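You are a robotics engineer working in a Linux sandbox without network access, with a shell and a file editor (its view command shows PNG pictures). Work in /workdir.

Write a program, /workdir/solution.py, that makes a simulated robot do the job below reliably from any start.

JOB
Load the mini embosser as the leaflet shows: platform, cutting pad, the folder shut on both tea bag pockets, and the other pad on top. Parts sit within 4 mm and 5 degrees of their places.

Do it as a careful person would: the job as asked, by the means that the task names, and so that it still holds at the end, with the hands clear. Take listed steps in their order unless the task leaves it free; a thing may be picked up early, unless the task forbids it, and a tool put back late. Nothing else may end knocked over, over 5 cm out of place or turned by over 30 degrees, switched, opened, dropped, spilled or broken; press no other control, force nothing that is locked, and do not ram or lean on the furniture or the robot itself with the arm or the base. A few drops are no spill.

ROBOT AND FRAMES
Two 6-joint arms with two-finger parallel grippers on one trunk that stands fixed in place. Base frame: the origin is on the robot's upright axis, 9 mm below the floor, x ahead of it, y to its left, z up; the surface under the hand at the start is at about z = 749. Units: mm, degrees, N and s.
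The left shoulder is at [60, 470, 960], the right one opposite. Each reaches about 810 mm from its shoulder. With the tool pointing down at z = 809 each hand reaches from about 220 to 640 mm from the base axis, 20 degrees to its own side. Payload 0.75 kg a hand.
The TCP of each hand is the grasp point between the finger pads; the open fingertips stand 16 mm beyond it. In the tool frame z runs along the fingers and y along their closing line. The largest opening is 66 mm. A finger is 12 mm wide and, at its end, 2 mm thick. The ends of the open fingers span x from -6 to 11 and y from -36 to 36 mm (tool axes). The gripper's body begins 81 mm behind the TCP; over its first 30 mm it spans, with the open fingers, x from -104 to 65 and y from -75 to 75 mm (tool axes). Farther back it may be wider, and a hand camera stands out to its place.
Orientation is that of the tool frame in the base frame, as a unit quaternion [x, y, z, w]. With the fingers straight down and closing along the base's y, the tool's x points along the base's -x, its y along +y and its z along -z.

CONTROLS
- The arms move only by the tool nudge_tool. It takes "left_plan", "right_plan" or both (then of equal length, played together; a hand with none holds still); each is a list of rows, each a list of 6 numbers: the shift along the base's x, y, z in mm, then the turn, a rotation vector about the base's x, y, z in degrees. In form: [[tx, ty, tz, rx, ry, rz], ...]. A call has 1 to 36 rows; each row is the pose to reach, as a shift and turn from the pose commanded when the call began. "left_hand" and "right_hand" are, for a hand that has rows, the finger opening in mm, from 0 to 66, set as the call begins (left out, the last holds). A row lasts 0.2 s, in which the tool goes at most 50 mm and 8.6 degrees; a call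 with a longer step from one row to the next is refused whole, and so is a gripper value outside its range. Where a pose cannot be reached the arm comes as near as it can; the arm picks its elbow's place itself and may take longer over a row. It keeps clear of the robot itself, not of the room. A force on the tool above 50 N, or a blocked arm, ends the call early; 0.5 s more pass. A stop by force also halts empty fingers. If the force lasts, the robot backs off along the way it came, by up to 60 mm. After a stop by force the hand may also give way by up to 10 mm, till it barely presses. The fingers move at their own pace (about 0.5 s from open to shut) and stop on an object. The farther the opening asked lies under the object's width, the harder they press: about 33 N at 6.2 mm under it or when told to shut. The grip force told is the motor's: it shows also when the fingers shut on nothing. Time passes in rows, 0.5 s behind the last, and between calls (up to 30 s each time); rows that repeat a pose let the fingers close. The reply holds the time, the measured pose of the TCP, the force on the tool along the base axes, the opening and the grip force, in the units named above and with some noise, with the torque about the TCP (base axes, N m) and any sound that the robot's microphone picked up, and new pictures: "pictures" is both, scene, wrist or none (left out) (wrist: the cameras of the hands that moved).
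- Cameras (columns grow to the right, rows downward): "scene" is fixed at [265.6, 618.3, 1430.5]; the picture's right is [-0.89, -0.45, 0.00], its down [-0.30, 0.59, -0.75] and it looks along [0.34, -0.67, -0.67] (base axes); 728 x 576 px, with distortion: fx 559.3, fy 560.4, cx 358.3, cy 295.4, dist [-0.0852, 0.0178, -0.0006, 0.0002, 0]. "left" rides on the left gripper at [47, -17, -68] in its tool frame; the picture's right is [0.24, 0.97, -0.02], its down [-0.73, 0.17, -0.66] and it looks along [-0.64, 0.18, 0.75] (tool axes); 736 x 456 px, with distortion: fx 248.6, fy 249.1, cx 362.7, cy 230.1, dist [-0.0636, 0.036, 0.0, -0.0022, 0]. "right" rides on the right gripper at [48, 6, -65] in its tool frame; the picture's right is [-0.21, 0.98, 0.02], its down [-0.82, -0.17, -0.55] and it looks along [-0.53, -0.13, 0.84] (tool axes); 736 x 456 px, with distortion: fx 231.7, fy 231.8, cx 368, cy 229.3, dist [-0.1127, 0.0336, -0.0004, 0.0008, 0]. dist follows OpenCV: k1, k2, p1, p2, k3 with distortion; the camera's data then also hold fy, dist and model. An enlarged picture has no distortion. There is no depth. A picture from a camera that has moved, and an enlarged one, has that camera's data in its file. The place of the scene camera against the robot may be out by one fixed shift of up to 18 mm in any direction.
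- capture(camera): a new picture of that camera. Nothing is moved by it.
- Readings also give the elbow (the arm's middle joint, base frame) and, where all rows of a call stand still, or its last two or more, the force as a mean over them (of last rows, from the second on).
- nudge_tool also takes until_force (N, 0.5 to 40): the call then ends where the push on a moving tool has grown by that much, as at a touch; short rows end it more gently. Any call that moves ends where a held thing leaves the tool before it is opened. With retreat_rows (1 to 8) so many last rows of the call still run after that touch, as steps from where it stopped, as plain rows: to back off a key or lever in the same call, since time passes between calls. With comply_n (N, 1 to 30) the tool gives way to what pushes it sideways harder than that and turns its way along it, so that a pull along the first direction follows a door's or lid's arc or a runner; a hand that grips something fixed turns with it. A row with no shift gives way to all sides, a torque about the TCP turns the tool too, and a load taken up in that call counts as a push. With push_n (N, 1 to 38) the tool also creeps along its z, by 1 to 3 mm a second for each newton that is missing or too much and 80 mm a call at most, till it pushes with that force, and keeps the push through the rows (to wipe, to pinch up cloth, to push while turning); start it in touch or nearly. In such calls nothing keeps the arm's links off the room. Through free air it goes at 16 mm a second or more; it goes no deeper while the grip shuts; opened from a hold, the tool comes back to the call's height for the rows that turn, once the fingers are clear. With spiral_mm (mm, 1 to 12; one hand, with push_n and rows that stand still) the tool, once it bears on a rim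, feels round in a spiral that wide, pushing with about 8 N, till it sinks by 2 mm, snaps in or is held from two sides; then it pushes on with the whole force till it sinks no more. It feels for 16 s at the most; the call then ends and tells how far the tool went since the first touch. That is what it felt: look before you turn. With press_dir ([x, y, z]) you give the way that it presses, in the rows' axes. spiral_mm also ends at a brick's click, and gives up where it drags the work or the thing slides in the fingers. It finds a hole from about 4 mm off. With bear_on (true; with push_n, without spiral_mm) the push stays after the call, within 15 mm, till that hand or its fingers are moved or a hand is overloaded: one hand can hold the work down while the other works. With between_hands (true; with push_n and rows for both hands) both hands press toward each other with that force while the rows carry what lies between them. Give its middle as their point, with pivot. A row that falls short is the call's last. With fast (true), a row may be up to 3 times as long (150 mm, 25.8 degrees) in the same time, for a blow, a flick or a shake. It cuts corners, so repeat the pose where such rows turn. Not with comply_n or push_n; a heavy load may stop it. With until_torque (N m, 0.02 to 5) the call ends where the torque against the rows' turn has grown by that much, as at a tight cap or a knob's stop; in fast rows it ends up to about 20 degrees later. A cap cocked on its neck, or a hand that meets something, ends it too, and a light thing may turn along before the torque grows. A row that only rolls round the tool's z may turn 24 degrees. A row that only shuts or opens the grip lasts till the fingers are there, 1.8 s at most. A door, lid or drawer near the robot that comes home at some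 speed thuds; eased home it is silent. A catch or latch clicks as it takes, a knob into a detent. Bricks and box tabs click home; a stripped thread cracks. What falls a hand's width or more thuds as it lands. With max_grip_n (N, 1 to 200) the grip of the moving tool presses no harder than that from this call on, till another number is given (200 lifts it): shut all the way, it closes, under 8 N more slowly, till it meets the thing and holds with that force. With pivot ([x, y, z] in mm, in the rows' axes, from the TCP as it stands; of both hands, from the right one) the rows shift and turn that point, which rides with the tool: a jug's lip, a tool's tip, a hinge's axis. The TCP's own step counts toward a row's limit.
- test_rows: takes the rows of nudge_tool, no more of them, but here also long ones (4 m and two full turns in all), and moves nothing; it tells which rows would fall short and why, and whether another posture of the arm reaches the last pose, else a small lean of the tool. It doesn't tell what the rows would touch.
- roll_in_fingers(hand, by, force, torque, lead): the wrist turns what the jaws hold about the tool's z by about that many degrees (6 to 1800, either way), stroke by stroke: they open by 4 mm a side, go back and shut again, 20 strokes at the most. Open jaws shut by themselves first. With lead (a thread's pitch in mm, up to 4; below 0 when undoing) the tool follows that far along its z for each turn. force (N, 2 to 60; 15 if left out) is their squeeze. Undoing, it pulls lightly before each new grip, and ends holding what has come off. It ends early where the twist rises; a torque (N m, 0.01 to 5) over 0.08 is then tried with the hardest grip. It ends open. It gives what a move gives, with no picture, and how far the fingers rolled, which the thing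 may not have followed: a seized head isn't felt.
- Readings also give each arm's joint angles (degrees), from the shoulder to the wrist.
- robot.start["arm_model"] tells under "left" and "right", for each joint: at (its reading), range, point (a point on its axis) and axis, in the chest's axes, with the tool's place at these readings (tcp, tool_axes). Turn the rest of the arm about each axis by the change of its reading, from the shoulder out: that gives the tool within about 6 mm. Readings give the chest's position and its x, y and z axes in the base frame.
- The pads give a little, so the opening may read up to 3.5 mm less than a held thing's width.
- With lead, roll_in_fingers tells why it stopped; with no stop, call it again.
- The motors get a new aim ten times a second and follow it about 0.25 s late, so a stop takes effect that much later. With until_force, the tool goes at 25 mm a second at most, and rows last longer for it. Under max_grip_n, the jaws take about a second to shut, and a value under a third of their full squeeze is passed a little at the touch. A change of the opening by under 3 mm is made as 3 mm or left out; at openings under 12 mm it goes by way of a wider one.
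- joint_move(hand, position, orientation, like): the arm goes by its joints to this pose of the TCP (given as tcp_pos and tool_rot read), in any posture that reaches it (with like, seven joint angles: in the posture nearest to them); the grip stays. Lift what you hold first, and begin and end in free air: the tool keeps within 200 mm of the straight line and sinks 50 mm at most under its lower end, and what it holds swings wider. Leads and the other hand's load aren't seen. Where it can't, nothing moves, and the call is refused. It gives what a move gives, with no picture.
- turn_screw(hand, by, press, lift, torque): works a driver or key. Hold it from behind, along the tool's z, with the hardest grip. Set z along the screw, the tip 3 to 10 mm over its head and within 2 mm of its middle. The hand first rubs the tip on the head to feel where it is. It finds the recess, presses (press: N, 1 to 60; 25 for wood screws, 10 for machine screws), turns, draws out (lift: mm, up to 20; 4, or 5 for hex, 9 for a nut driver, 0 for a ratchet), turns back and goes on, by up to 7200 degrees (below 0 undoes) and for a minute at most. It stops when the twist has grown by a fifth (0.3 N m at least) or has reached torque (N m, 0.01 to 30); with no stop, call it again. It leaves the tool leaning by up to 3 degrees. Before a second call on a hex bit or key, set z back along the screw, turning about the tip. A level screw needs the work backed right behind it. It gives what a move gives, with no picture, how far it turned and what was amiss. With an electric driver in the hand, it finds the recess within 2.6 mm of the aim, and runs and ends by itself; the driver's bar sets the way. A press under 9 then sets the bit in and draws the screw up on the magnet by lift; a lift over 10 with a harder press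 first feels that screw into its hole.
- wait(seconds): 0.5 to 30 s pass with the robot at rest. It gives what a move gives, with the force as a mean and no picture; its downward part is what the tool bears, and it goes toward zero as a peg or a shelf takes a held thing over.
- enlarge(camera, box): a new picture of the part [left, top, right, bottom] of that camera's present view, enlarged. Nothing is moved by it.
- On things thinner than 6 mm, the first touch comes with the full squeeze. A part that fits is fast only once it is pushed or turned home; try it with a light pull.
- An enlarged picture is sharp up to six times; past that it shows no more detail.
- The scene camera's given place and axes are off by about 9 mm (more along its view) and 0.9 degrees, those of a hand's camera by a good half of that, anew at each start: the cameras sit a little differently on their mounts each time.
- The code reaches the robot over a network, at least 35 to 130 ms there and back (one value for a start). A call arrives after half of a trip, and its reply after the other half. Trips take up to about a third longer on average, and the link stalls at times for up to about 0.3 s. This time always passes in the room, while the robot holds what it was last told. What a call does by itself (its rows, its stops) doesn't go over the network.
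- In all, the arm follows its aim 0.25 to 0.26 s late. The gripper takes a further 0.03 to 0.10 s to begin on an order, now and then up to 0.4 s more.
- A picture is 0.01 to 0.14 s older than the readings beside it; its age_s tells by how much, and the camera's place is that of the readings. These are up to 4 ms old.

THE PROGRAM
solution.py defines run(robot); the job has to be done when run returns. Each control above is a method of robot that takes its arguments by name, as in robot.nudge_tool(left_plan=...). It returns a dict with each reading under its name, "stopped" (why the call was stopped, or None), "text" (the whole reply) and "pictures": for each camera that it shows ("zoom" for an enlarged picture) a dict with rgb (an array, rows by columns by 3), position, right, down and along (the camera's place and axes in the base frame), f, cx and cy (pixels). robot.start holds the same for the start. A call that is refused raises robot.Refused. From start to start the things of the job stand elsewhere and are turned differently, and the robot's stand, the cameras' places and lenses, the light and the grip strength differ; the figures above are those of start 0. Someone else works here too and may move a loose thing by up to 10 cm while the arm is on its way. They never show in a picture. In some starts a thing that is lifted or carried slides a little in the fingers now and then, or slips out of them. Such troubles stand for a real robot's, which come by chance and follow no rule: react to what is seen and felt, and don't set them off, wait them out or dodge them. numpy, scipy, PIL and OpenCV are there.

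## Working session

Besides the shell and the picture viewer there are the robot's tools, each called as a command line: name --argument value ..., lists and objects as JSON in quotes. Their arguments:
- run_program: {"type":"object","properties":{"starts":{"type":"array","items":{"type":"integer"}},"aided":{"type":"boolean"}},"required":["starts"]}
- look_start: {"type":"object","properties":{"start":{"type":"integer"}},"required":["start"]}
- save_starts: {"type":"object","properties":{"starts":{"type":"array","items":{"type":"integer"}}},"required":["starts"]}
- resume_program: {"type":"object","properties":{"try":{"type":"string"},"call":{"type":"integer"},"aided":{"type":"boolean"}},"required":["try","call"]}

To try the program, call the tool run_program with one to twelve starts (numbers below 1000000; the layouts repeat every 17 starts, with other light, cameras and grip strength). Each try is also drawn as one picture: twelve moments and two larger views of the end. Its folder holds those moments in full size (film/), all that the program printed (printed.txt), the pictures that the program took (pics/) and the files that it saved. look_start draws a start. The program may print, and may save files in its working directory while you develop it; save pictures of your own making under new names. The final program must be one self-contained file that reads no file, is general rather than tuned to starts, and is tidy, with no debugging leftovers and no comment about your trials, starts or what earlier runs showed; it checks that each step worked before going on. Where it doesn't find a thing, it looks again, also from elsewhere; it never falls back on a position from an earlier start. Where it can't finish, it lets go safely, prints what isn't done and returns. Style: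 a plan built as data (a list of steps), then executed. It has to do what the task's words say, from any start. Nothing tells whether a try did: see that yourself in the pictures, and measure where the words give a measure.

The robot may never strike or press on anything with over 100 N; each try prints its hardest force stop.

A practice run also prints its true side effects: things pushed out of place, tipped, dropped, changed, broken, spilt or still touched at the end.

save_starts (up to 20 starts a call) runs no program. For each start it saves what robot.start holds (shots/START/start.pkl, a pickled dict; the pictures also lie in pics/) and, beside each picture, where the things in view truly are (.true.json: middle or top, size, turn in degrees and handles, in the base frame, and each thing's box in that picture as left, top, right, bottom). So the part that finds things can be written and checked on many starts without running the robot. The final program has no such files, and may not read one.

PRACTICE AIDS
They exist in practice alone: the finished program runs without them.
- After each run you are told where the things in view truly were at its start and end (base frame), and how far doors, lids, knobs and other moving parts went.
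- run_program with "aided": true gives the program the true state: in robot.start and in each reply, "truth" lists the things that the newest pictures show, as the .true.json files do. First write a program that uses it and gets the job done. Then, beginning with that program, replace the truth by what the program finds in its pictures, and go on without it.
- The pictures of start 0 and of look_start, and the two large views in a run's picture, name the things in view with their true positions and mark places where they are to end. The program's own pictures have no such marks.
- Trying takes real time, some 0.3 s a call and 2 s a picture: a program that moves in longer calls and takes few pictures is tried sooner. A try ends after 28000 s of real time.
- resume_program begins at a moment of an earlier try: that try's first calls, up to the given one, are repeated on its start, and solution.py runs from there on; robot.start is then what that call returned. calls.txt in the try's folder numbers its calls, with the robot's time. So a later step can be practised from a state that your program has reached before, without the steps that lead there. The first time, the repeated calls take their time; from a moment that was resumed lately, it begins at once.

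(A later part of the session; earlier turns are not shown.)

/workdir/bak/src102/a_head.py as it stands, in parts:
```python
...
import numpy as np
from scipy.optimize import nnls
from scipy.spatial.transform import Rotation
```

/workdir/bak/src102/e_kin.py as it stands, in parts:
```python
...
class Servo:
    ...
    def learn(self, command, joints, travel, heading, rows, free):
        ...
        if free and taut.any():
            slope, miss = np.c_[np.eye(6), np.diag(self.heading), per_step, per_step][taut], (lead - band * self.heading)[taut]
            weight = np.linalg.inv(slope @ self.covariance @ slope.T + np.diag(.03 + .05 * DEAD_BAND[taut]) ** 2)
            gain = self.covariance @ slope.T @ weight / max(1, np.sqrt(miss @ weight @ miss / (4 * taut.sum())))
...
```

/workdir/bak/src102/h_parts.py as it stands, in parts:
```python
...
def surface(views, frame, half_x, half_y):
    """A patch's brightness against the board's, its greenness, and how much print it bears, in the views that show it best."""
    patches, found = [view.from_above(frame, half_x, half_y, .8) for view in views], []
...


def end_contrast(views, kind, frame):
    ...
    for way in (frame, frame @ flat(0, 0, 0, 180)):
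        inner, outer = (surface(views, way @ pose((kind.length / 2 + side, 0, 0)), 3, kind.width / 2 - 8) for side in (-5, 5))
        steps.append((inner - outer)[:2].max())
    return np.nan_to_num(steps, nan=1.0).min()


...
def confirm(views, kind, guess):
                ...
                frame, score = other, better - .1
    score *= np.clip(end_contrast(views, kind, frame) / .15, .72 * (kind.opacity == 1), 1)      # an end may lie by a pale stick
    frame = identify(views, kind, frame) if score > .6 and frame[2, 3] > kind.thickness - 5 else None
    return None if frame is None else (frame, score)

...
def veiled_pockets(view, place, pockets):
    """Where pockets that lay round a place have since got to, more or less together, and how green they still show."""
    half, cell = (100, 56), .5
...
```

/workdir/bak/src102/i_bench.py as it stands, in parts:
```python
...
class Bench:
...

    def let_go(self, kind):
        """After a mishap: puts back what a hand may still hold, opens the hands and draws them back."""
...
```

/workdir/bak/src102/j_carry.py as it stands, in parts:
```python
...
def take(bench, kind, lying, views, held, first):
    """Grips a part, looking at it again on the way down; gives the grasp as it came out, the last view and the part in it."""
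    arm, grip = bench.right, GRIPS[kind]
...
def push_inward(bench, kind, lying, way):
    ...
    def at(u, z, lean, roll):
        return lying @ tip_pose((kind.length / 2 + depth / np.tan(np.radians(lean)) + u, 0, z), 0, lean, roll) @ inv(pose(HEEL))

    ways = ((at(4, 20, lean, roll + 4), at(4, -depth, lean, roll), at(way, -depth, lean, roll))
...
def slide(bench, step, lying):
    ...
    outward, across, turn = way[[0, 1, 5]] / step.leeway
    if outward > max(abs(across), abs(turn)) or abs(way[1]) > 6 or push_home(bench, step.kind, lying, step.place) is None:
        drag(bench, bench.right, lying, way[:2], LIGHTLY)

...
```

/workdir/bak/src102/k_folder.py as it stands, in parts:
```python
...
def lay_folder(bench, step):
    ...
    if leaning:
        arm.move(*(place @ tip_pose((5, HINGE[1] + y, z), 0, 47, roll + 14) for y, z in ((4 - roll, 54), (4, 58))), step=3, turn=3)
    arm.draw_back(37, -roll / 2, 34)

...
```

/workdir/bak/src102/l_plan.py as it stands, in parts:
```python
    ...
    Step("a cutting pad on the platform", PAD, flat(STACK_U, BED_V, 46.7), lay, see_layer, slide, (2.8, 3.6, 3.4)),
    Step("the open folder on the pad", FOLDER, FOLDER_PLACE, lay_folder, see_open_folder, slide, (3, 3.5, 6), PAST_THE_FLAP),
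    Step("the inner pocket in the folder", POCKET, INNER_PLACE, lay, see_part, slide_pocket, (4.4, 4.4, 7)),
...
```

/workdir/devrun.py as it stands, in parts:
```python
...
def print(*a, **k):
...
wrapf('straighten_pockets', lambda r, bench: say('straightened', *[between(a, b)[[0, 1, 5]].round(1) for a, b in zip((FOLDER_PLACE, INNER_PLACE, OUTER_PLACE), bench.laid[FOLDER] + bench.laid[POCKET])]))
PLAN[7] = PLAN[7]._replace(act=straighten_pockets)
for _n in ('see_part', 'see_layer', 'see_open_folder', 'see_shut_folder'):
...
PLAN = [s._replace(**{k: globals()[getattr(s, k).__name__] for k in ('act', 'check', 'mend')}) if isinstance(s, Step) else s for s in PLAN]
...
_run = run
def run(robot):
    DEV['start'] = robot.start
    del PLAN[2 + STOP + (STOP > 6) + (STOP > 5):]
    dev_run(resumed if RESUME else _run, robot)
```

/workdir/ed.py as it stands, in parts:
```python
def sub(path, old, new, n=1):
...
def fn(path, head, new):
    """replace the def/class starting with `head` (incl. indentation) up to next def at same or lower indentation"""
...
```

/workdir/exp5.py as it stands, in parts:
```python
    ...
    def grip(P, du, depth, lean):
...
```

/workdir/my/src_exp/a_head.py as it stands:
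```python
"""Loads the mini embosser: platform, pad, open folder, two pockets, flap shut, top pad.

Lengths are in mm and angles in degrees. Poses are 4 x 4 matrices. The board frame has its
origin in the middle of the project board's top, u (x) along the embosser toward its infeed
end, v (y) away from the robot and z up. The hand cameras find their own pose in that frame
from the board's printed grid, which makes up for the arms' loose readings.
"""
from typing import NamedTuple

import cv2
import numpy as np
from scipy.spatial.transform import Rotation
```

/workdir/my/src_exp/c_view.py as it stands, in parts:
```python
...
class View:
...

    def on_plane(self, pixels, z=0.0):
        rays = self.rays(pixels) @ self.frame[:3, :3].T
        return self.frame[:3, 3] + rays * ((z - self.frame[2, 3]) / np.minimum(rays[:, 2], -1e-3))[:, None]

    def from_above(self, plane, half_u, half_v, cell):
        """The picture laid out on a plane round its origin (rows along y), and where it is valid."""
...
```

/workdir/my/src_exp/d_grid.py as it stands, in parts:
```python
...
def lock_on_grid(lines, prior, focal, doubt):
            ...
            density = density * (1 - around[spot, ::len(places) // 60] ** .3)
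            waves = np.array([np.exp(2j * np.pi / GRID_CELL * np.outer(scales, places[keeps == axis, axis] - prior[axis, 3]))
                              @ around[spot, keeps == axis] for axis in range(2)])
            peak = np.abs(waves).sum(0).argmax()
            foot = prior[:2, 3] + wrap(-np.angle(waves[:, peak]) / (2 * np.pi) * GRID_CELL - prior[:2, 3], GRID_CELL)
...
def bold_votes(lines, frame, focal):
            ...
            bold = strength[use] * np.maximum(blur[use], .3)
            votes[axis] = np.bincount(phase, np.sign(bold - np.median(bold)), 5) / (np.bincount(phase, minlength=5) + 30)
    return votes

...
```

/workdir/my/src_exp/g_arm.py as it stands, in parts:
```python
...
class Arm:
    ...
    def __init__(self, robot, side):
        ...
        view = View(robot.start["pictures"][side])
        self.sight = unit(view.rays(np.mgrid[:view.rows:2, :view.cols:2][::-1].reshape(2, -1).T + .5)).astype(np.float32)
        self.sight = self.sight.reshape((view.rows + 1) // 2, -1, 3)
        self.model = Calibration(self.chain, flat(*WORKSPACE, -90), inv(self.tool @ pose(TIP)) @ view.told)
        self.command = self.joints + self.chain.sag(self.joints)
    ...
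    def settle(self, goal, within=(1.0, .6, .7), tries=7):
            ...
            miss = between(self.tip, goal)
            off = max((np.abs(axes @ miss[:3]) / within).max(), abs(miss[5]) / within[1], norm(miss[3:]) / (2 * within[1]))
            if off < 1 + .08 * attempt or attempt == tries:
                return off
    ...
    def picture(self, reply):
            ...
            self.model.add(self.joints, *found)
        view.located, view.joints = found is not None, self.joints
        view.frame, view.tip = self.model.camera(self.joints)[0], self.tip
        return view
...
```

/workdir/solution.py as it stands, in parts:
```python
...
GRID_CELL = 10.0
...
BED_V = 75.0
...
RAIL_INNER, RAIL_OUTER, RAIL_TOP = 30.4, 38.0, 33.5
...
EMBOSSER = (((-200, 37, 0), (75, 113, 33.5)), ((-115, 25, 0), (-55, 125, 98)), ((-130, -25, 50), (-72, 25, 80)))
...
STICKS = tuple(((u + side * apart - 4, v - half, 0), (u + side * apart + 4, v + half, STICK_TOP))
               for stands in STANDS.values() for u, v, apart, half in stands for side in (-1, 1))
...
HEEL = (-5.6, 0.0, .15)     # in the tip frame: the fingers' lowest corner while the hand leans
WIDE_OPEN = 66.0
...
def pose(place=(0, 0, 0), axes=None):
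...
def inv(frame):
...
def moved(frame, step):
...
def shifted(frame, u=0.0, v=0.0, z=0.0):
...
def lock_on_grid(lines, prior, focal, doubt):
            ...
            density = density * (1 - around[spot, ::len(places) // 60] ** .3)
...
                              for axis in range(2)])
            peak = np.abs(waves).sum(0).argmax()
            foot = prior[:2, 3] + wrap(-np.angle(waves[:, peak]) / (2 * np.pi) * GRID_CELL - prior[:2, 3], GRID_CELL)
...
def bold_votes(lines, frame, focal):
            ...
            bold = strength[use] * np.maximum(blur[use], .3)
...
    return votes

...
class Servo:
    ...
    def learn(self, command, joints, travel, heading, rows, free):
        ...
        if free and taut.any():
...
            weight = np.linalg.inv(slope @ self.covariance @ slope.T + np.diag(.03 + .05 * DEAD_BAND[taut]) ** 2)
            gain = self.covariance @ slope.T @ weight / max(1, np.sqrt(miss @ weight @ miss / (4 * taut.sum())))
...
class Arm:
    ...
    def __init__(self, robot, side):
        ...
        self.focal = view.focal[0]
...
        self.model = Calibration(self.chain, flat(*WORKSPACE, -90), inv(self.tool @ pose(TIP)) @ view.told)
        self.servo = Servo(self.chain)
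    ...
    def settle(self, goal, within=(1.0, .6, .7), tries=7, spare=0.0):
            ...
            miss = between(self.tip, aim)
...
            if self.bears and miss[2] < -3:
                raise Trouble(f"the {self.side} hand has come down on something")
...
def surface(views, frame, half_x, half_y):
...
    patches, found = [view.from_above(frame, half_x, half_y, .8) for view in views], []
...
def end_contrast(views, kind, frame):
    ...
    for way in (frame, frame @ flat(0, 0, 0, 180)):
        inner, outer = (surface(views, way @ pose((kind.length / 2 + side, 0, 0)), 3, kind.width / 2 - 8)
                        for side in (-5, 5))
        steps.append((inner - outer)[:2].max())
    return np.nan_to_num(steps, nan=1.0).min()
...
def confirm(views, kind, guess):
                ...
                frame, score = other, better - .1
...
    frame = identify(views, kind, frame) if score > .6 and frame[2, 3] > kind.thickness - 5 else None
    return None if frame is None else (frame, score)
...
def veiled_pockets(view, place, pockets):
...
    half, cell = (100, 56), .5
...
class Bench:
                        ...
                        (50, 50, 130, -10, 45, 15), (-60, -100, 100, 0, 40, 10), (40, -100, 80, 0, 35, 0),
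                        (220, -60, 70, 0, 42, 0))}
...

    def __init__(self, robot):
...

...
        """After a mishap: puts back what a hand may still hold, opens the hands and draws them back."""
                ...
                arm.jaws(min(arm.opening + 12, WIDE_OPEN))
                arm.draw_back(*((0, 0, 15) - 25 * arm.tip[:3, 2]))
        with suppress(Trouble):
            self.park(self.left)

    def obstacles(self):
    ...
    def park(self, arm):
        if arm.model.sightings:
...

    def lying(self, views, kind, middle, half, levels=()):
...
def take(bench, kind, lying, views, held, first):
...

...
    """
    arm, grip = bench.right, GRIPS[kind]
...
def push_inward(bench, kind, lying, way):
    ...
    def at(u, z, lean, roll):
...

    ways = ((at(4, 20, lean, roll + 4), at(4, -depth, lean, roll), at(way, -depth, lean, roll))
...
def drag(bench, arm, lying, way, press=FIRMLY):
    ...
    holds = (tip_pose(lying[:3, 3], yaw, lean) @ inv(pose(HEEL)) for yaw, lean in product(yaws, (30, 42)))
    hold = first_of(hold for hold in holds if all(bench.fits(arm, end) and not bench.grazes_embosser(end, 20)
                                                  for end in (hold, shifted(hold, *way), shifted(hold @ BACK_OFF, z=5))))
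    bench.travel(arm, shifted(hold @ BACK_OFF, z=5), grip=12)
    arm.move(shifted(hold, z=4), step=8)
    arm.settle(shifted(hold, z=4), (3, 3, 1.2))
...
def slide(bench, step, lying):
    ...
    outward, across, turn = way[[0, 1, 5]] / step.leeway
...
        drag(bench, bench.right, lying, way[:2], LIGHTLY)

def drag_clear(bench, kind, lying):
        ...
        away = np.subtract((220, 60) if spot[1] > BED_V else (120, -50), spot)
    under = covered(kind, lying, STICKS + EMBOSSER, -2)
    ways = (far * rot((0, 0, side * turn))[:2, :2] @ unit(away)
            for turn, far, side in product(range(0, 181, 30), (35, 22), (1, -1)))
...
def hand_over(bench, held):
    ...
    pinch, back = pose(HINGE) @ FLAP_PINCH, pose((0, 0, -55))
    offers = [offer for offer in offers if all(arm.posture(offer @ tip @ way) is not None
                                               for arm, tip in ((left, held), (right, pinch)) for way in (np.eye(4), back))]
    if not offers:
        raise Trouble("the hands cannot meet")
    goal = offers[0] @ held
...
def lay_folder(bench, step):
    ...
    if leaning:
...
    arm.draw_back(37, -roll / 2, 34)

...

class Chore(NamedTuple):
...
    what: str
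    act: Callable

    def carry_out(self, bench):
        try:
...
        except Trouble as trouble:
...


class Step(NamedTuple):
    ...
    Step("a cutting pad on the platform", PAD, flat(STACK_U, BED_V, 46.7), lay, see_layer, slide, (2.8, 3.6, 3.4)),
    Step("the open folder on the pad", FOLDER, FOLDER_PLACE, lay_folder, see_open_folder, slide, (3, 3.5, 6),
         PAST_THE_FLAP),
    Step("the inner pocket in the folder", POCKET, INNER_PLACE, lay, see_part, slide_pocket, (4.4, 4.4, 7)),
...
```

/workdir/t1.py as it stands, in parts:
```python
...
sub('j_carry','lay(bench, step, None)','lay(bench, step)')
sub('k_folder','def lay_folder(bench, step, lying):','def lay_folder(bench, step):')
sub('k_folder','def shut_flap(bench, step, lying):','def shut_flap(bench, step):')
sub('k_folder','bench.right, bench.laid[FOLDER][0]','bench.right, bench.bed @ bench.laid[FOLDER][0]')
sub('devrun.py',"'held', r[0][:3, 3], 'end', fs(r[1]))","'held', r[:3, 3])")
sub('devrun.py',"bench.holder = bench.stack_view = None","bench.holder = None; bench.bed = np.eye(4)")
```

View /workdir/my/a.png

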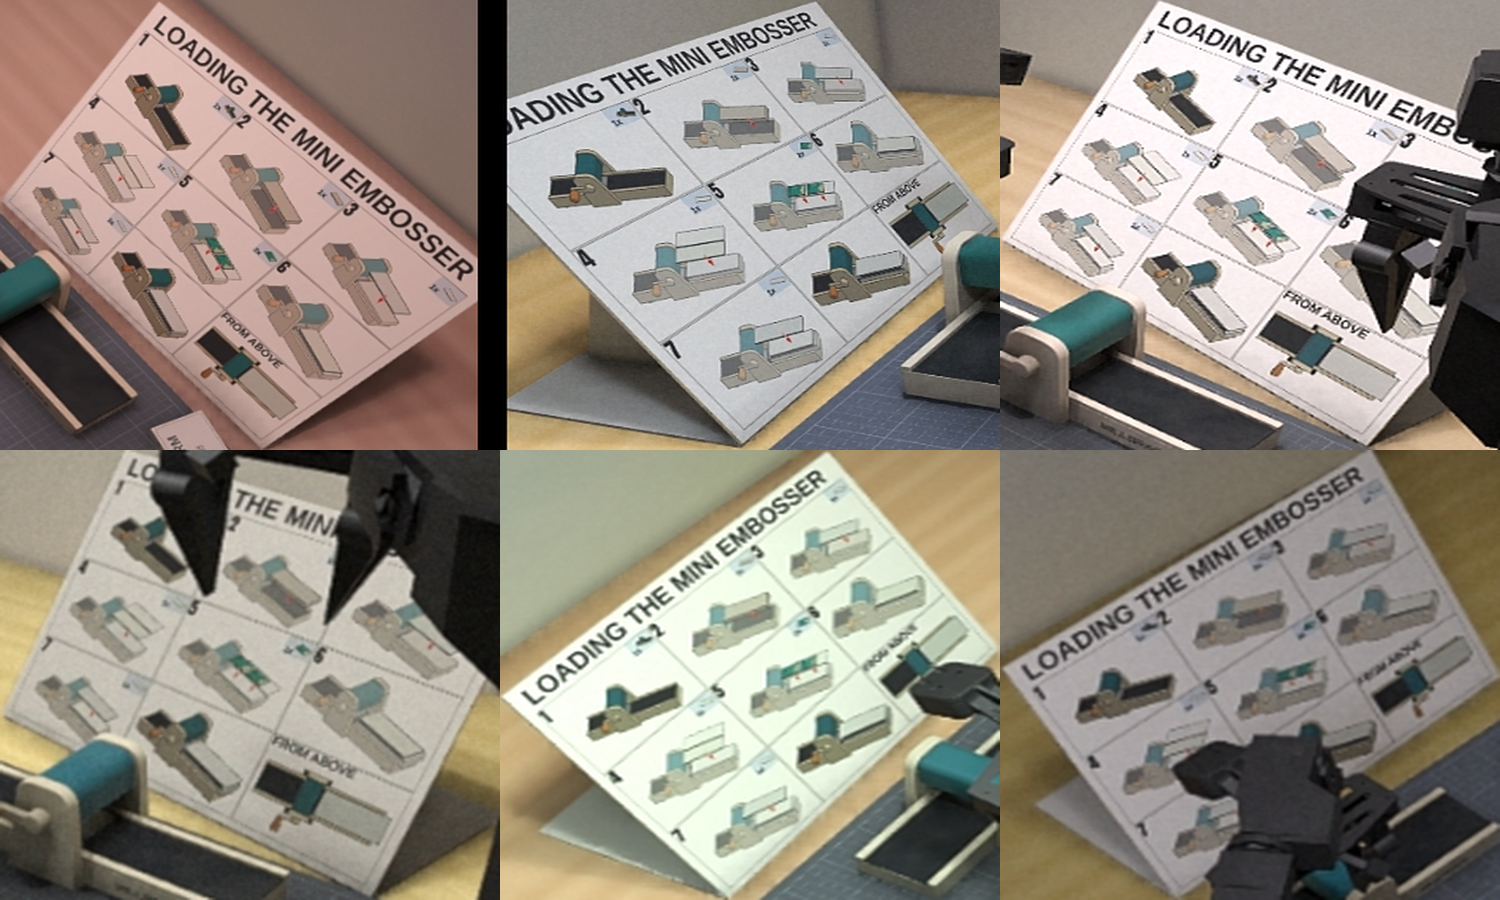

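```bash
cd /workdir && grep -n "located\|on_plane" devlog.py devrun.py dev.py | cut -c1-160; python3 - <<'E'
from ed import *
sub('a_head','from scipy.optimize import nnls\n','')
sub('c_view','''    def on_plane(self, pixels, z=0.0):
        rays = self.rays(pixels) @ self.frame[:3, :3].T
        return self.frame[:3, 3] + rays * ((z - self.frame[2, 3]) / np.minimum(rays[:, 2], -1e-3))[:, None]

''','')
sub('g_arm','        view.located, view.joints = found is not None, self.joints\n','')
sub('d_grid','''            waves = np.array([np.exp(2j * np.pi / GRID_CELL * np.outer(scales, places[keeps == axis, axis] - prior[axis, 3]))
                              @ around[spot, keeps == axis] for axis in range(2)])
''','''            phases = 2j * np.pi / GRID_CELL * (places - prior[:3, 3])
            waves = np.array([np.exp(np.outer(scales, phases[keeps == axis, axis])) @ around[spot, keeps == axis]
                              for axis in range(2)])
''')
sub('d_grid','''            votes[axis] = np.bincount(phase, np.sign(bold - np.median(bold)), 5) / (np.bincount(phase, minlength=5) + 30)
''','''            bolder = np.sign(bold - np.median(bold))
            votes[axis] = np.bincount(phase, bolder, 5) / (np.bincount(phase, minlength=5) + 30)
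''')
sub('e_kin','''            slope, miss = np.c_[np.eye(6), np.diag(self.heading), per_step, per_step][taut], (lead - band * self.heading)[taut]
''','''            slope = np.c_[np.eye(6), np.diag(self.heading), per_step, per_step][taut]
            miss = (lead - band * self.heading)[taut]
''')
sub('g_arm','''        self.sight = unit(view.rays(np.mgrid[:view.rows:2, :view.cols:2][::-1].reshape(2, -1).T + .5)).astype(np.float32)
        self.sight = self.sight.reshape((view.rows + 1) // 2, -1, 3)
''','''        pixels = np.mgrid[:view.rows:2, :view.cols:2][::-1].reshape(2, -1).T + .5
        self.sight = unit(view.rays(pixels)).astype(np.float32).reshape((view.rows + 1) // 2, -1, 3)
''')
sub('g_arm','''            off = max((np.abs(axes @ miss[:3]) / within).max(), abs(miss[5]) / within[1], norm(miss[3:]) / (2 * within[1]))
''','''            off = max(*np.abs(axes @ miss[:3]) / within, abs(miss[5]) / within[1], norm(miss[3:]) / (2 * within[1]))
''')
sub('h_parts','''    """A patch's brightness against the board's, its greenness, and how much print it bears, in the views that show it best."""''',
 '''    """A patch's brightness against the board's, its greenness and how much print it bears, in the best views of it."""''')
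sub('h_parts','''        inner, outer = (surface(views, way @ pose((kind.length / 2 + side, 0, 0)), 3, kind.width / 2 - 8) for side in (-5, 5))
''','''        inner, outer = (surface(views, way @ pose((kind.length / 2 + side, 0, 0)), 3, kind.width / 2 - 8)
                        for side in (-5, 5))
''')
sub('h_parts','''    score *= np.clip(end_contrast(views, kind, frame) / .15, .72 * (kind.opacity == 1), 1)      # an end may lie by a pale stick
''','''    least = .72 * (kind.opacity == 1)       # an end may lie by a pale stick
    score *= np.clip(end_contrast(views, kind, frame) / .15, least, 1)
''')
sub('h_parts','''    """Where pockets that lay round a place have since got to, more or less together, and how green they still show."""''',
 '''    """Where pockets that lay round a place have got to, more or less together, and how green they still show."""''')
sub('i_bench','''        if arm.model.sightings:
            self.travel(arm, tip_pose((-340, -70, 180), 160, 10) if arm is self.left else tip_pose((170, -70, 170), 0, 25))
''','''        if arm.model.sightings:
            self.travel(arm, self.RESTS[arm.side])
''')
sub('i_bench','''                        (220, -60, 70, 0, 42, 0))}
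''','''                        (220, -60, 70, 0, 42, 0))}
    RESTS = {"left": tip_pose((-340, -70, 180), 160, 10), "right": tip_pose((170, -70, 170), 0, 25)}
''')
sub('j_carry','''    """Grips a part, looking at it again on the way down; gives the grasp as it came out, the last view and the part in it."""''',
 '''    """Grips a part, looking at it again on the way down.

    Gives the grasp as it came out, and the last view with the part's pose in it.
    """''')
sub('j_carry','''        return lying @ tip_pose((kind.length / 2 + depth / np.tan(np.radians(lean)) + u, 0, z), 0, lean, roll) @ inv(pose(HEEL))
''','''        heel = lying @ tip_pose((kind.length / 2 + depth / np.tan(np.radians(lean)) + u, 0, z), 0, lean, roll)
        return heel @ inv(pose(HEEL))
''')
sub('j_carry','''    if outward > max(abs(across), abs(turn)) or abs(way[1]) > 6 or push_home(bench, step.kind, lying, step.place) is None:
''','''    beyond_pushing = outward > max(abs(across), abs(turn)) or abs(way[1]) > 6
    if beyond_pushing or push_home(bench, step.kind, lying, step.place) is None:
''')
sub('k_folder','''        arm.move(*(place @ tip_pose((5, HINGE[1] + y, z), 0, 47, roll + 14) for y, z in ((4 - roll, 54), (4, 58))), step=3, turn=3)
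''','''        nudge = (place @ tip_pose((5, HINGE[1] + y, z), 0, 47, roll + 14) for y, z in ((4 - roll, 54), (4, 58)))
        arm.move(*nudge, step=3, turn=3)
''')
sub('l_plan','''lay_folder, see_open_folder, slide, (3, 3.5, 6), PAST_THE_FLAP),''','''lay_folder, see_open_folder, slide, (3, 3.5, 6),
         PAST_THE_FLAP),''')
fn('l_plan','class Chore(','''
class Chore(NamedTuple):
    """A step that lays nothing and checks its own work; after a mishap it is begun once more."""
    what: str
    act: Callable

    def carry_out(self, bench):
        try:
            self.act(bench)
        except Trouble as trouble:
            print(f"{self.what}: {trouble}")
            bench.let_go()
            self.act(bench)
''')
fn('l_plan','def run(','''
def run(robot):
    bench, steps = Bench(robot), list(PLAN)
    try:
        while steps:
            steps[0].carry_out(bench)
            steps.pop(0)
    except Trouble as trouble:
        print(f"Stopped, as {trouble}. Not done: {'; '.join(step.what for step in steps)}.")
        bench.let_go()
    with suppress(Trouble):
        bench.park(bench.right)
''')
sub('i_bench','def let_go(self, kind):','def let_go(self, kind=None):')
sub('i_bench','''                arm.draw_back(*((0, 0, 15) - 25 * arm.tip[:3, 2]))
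        self.park(self.left)
''','''                arm.draw_back(*((0, 0, 15) - 25 * arm.tip[:3, 2]))
        with suppress(Trouble):
            self.park(self.left)
''')
sub('devrun.py','PLAN[7]._replace(carry_out=straighten_pockets)','PLAN[7]._replace(act=straighten_pockets)')
E
cat > build.sh <<'E'
#!/bin/bash
# usage: build.sh [extra files] ; concatenates src + extras into solution.py
cd /workdir; cat src/a_head.py $(LC_ALL=C ls src/*.py | grep -v a_head) | python3 -c "
import re,sys
s=sys.stdin.read()
s=re.sub(r'\n+(?=# -{20})','\n\n\n',s); s=re.sub(r'\n{4,}','\n\n\n',s)
s=re.sub(r'(?m)^(?!# -{20})(.+)\n\n(?=class |def )',r'\1\n\n\n',s)
sys.stdout.write(s.rstrip()+'\n')" > solution.py; [ $# -gt 0 ] && cat "$@" >> solution.py; python3 -m py_compile solution.py
E
./build.sh; awk 'length>120{print NR": "$0}' solution.py; grep -n "view.joints\|\.located" solution.py
```

```text
devlog.py:29:        joints=v.joints, opening=v.opening, located=v.located, clear=np.packbits(v.clear), truth=reply.get("truth"),
dev.py:26:        for k in('call','side','frame','tip','joints','opening','located','truth'): setattr(v,k,m[k])
896:         self.servo.learn(self.command, self.joints, self.joints - start, heading, len(path), not (touching or self.bears))
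1262:     rails = [stroke((-35, BED_V + side * RAIL_OUTER, RAIL_TOP), (end, BED_V + side * RAIL_OUTER, RAIL_TOP), (0, side, 0))
1606:     for askew, aside, (lean, end) in (way for ends in (direct, by_a_spot) for way in product(grip.askew, grip.aside, ends)):
1610:         if bite < (grip.bite if lean > 0 else min(grip.bite, kind.thickness)) or bench.grazes_embosser(first, grip.before):
1747:     opening, near_rolls, far_rolls = (12, (20, 30, 38), ()) if bench.flap_up else (WIDE_OPEN, (16, 24), (-6, 0, 4, 8, 12))
1799:                                                   for end in (hold, shifted(hold, *way), shifted(hold @ BACK_OFF, z=5))))
1837:                    if all(covered(kind, shifted(lying, *way * share), STICKS + EMBOSSER, 0) <= under for share in (.5, 1)))
1935:                                                for arm, tip in ((left, held), (right, pinch)) for way in (np.eye(4), back))]
2086:     return moved(step.place, off - np.clip(off * (.15, .4, 0, 0, 0, .5), -.8, .8))     # the hand is as sure as this look
2166:         (by_pushes, now, then), (by_any_means, _, at_best), left = misfit(bench.contents, 0), misfit(bench.contents), None
```

```bash
cd /workdir && sed -n 20,32p devlog.py | cut -c1-200; python3 - <<'E'
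from ed import *
sub('g_arm','''        self.servo.learn(self.command, self.joints, self.joints - start, heading, len(path), not (touching or self.bears))
''','''        free = not (touching or self.bears)
        self.servo.learn(self.command, self.joints, self.joints - start, heading, len(path), free)
''')
sub('h_parts','''    rails = [stroke((-35, BED_V + side * RAIL_OUTER, RAIL_TOP), (end, BED_V + side * RAIL_OUTER, RAIL_TOP), (0, side, 0))
''','''    rails = [stroke(*((u, BED_V + side * RAIL_OUTER, RAIL_TOP) for u in (-35, end)), (0, side, 0))
''')
sub('j_carry','''    for askew, aside, (lean, end) in (way for ends in (direct, by_a_spot) for way in product(grip.askew, grip.aside, ends)):
''','''    ways = (way for ends in (direct, by_a_spot) for way in product(grip.askew, grip.aside, ends))
    for askew, aside, (lean, end) in ways:
''')
sub('j_carry','''        if bite < (grip.bite if lean > 0 else min(grip.bite, kind.thickness)) or bench.grazes_embosser(first, grip.before):
''','''        least_bite = grip.bite if lean > 0 else min(grip.bite, kind.thickness)
        if bite < least_bite or bench.grazes_embosser(first, grip.before):
''')
sub('j_carry','''    opening, near_rolls, far_rolls = (12, (20, 30, 38), ()) if bench.flap_up else (WIDE_OPEN, (16, 24), (-6, 0, 4, 8, 12))
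''','''    opening = 12 if bench.flap_up else WIDE_OPEN
    near_rolls, far_rolls = ((20, 30, 38), ()) if bench.flap_up else ((16, 24), (-6, 0, 4, 8, 12))
''')
sub('j_carry','''    hold = first_of(hold for hold in holds if all(bench.fits(arm, end) and not bench.grazes_embosser(end, 20)
                                                  for end in (hold, shifted(hold, *way), shifted(hold @ BACK_OFF, z=5))))
''','''    hold = first_of(hold for hold in holds
                    if all(bench.fits(arm, end) and not bench.grazes_embosser(end, 20)
                           for end in (hold, shifted(hold, *way), shifted(hold @ BACK_OFF, z=5))))
''')
sub('j_carry','''    under = covered(kind, lying, STICKS + EMBOSSER, -2)
''','''    boxes = STICKS + EMBOSSER
    under = covered(kind, lying, boxes, -2)
''')
sub('j_carry','shifted(lying, *way * share), STICKS + EMBOSSER, 0)','shifted(lying, *way * share), boxes, 0)')
sub('k_folder','''    offers = [offer for offer in offers if all(arm.posture(offer @ tip @ way) is not None
                                               for arm, tip in ((left, held), (right, pinch)) for way in (np.eye(4), back))]
''','''    offers = [offer for offer in offers
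              if all(arm.posture(offer @ tip @ way) is not None
                     for arm, tip in ((left, held), (right, pinch)) for way in (np.eye(4), back))]
''')
sub('l_plan','''    return moved(step.place, off - np.clip(off * (.15, .4, 0, 0, 0, .5), -.8, .8))     # the hand is as sure as this look
''','''    doubted = np.clip(off * (.15, .4, 0, 0, 0, .5), -.8, .8)        # the hand is as sure as this look
    return moved(step.place, off - doubted)
''')
sub('l_plan','''        (by_pushes, now, then), (by_any_means, _, at_best), left = misfit(bench.contents, 0), misfit(bench.contents), None
        lying, pushed, dragged = (bench.bed @ inv(way) @ bench.laid[FOLDER][0] @ ON_THE_FLAP
                                  for way in (np.eye(4), by_pushes, by_any_means))
''','''        (by_pushes, now, then), (by_any_means, _, at_best) = misfit(bench.contents, 0), misfit(bench.contents)
        lying, pushed, dragged = (bench.bed @ inv(way) @ bench.laid[FOLDER][0] @ ON_THE_FLAP
                                  for way in (np.eye(4), by_pushes, by_any_means))
        left = None
''')
E
./build.sh; awk 'length>120{print NR": "$0}' solution.py; grep -n -i "trial\|start [0-9]\|run [0-9]\|debug\|truth\|open(" solution.py; grep -n "^# ---" -B3 -A2 solution.py | head -40 | cut -c1-100
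```

```text
            if r.get("stopped") or "sound" in t or "hear" in t: say("!!", r.get("stopped"), [l for l in t.splitlines() if "sound" in l or "hear" in l])
            return r
        return call
_picture = Arm.picture
def _logged_picture(self, reply):
    v = _picture(self, reply)
    p = reply["pictures"][self.side]
    v.call = DEV["calls"]
    DEV["views"].append(dict(call=DEV["calls"], side=self.side, pic={a: b for a, b in p.items() if a != "rgb"}, frame=v.frame, tip=v.tip,
        joints=v.joints, opening=v.opening, located=v.located, clear=np.packbits(v.clear), truth=reply.get("truth"),
        jpg=cv2.imencode(".png", np.asarray(p["rgb"])[..., :3])[1]))
    return v
Arm.picture = _logged_picture
60-WORKSPACE = (440.0, -60.0, 755.0)
61-
62-
63:# ---------------------------------------------------------------- geometry
64-
65-def rot(vector):
--
160-    return vector / np.maximum(norm(vector), 1e-9)[..., None]
161-
162-
163:# ---------------------------------------------------------------- pictures
164-
165-def without_grid(image):
--
251-        return view
252-
253-
254:# ---------------------------------------------------------------- edges of known shapes
255-
256-def stroke(start, end, outward, spacing=4.0, trim=2.0):
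--
318-    return numbers, np.sqrt(np.diag(np.linalg.inv(information))), met.sum(0), np.sum(seen, 0)
319-
320-
321:# ---------------------------------------------------------------- the board's grid
322-
323-def thin_lines(view):
--
516-    return (frame, information) if support.min() > 40 else None
517-
518-
519:# ---------------------------------------------------------------- the arms' geometry
520-
521-class Chain:
--
729-            self.refit()
730-
731-
732:# ---------------------------------------------------------------- moving an arm
733-
```

```bash
cd /workdir && sed -i 's/joints=v.joints, opening=v.opening, located=v.located/joints=self.joints, opening=v.opening, located=bool(self.model.sightings) and self.model.sightings[-1][0] is self.joints/' devlog.py && md5sum solution.py && ls runs/102_start140 | head -30
```

```text
0328d06196d0e1eb6547c0f47b622a89  solution.py
calls.txt
dev.txt
film
film.png
moves.pkl
pics
printed.txt
solution.py
step1.bench
step1.ckpt
step2.bench
step2.ckpt
step3.bench
step3.ckpt
step4.bench
step4.ckpt
step5.bench
step5.ckpt
step6.bench
step6.ckpt
step7.bench
step7.ckpt
step8.bench
step8.ckpt
views.pkl
```

run_program --starts '[152]'

```text
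start 152: the program ran to its end; ended at 542 s after 238 calls; force stops 0; side effects: none; picture: runs/103_start152/film.png
truly, at the start (base frame, mm): mini platform middle [385.0, -124.0, 761.0], turned 94.0 degrees; mini cutting pad middle [414.0, -296.0, 765.0], turned -91.0 degrees; mini embossing folder middle [298.0, 160.0, 767.0], turned -93.0 degrees; small tea bag pocket middle [301.0, -1.0, 764.0], turned -85.0 degrees; small tea bag pocket middle [301.0, -116.0, 764.0], turned -93.0 degrees; mini cutting pad middle [311.0, -296.0, 765.0], turned -89.0 degrees; mini folder flap middle [355.0, 157.0, 767.0], turned to 180.0 degrees (shut 0.0, open 180.0); mini crank middle [464.0, 16.0, 820.0], turned to -0.0 degrees (shut 0.0, open 360.0); grey project board middle [411.0, -76.0, 754.0], turned -90.0 degrees; mini embosser middle [486.0, -13.0, 803.0], turned -90.0 degrees; mini roller middle [486.0, 9.0, 773.0], turned to -0.0 degrees (shut 0.0, open 360.0)
truly, at the end (base frame, mm): mini platform middle [485.0, -92.0, 791.0], turned -90.0 degrees; mini cutting pad middle [485.0, -91.0, 799.0], turned -89.0 degrees; mini embossing folder middle [485.0, -91.0, 801.0], turned -91.0 degrees; small tea bag pocket middle [486.0, -60.0, 803.0], turned -91.0 degrees; small tea bag pocket middle [486.0, -123.0, 803.0], turned -90.0 degrees; mini cutting pad middle [486.0, -91.0, 808.0], turned -90.0 degrees; mini folder flap middle [485.0, -91.0, 805.0], turned to -0.0 degrees (shut 0.0, open 180.0); grey project board middle [411.0, -76.0, 754.0], turned -90.0 degrees; mini crank middle [464.0, 16.0, 820.0], turned to -0.2 degrees (shut 0.0, open 360.0); mini embosser middle [486.0, -13.0, 803.0], turned -90.0 degrees; leaflet middle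 [701.0, -3.0, 874.0], turned -87.0 degrees
truly, parts that move: mini folder flap turns from 0 (shut) to 180 (open) degrees: 180 at the start, -0 to 180 on the way, -0 at the end; mini crank turns from 0 (shut) to 360 (open) degrees: -0 at the start, -0.2 to -0 on the way, -0.2 at the end; mini roller turns from 0 (shut) to 360 (open) degrees: -0 at the start, -0.2 to -0 on the way, -0.2 at the end
```

View /workdir/runs/103_start152/film.png

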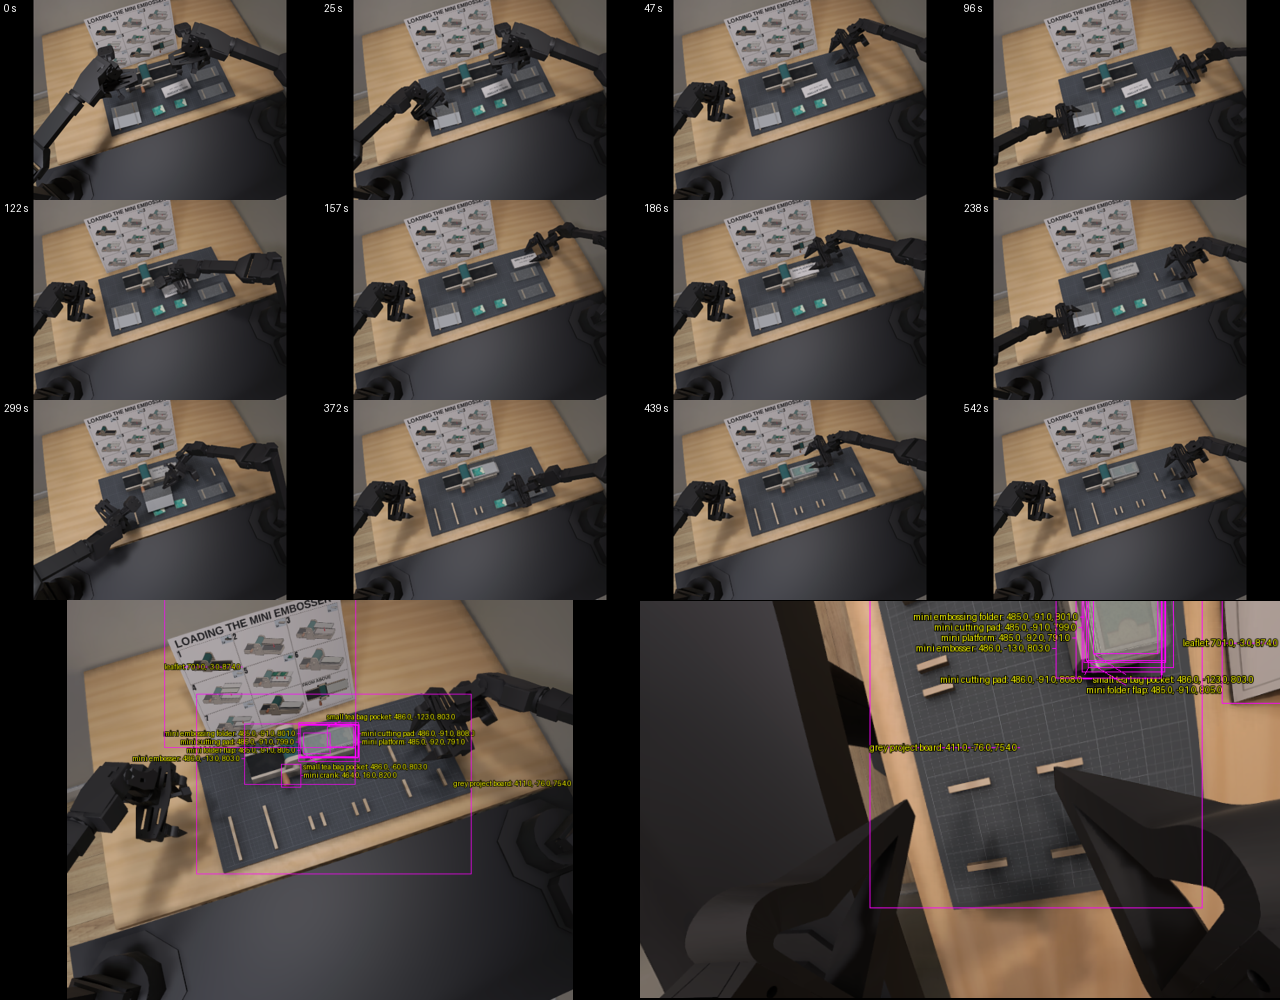

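```bash
cd /workdir && cat runs/103_start152/printed.txt; ls runs/103_start152 runs/103_start152/film; sed -n 1,6p runs/103_start152/calls.txt | cut -c1-250; grep -c . runs/103_start152/calls.txt; grep -i "thud\|hear" runs/103_start152/calls.txt | cut -c1-200 | head
```

```text
runs/103_start152:
calls.txt
film
film.png
pics
printed.txt
solution.py

runs/103_start152/film:
00_0s.png
01_25s.png
02_47s.png
03_96s.png
04_122s.png
05_157s.png
06_186s.png
07_238s.png
08_299s.png
09_372s.png
10_439s.png
11_542s.png
1 5.2 s nudge_tool
2 7.7 s nudge_tool
3 11.1 s nudge_tool
4 15.1 s nudge_tool
5 19.4 s nudge_tool
6 25.4 s nudge_tool
238
```

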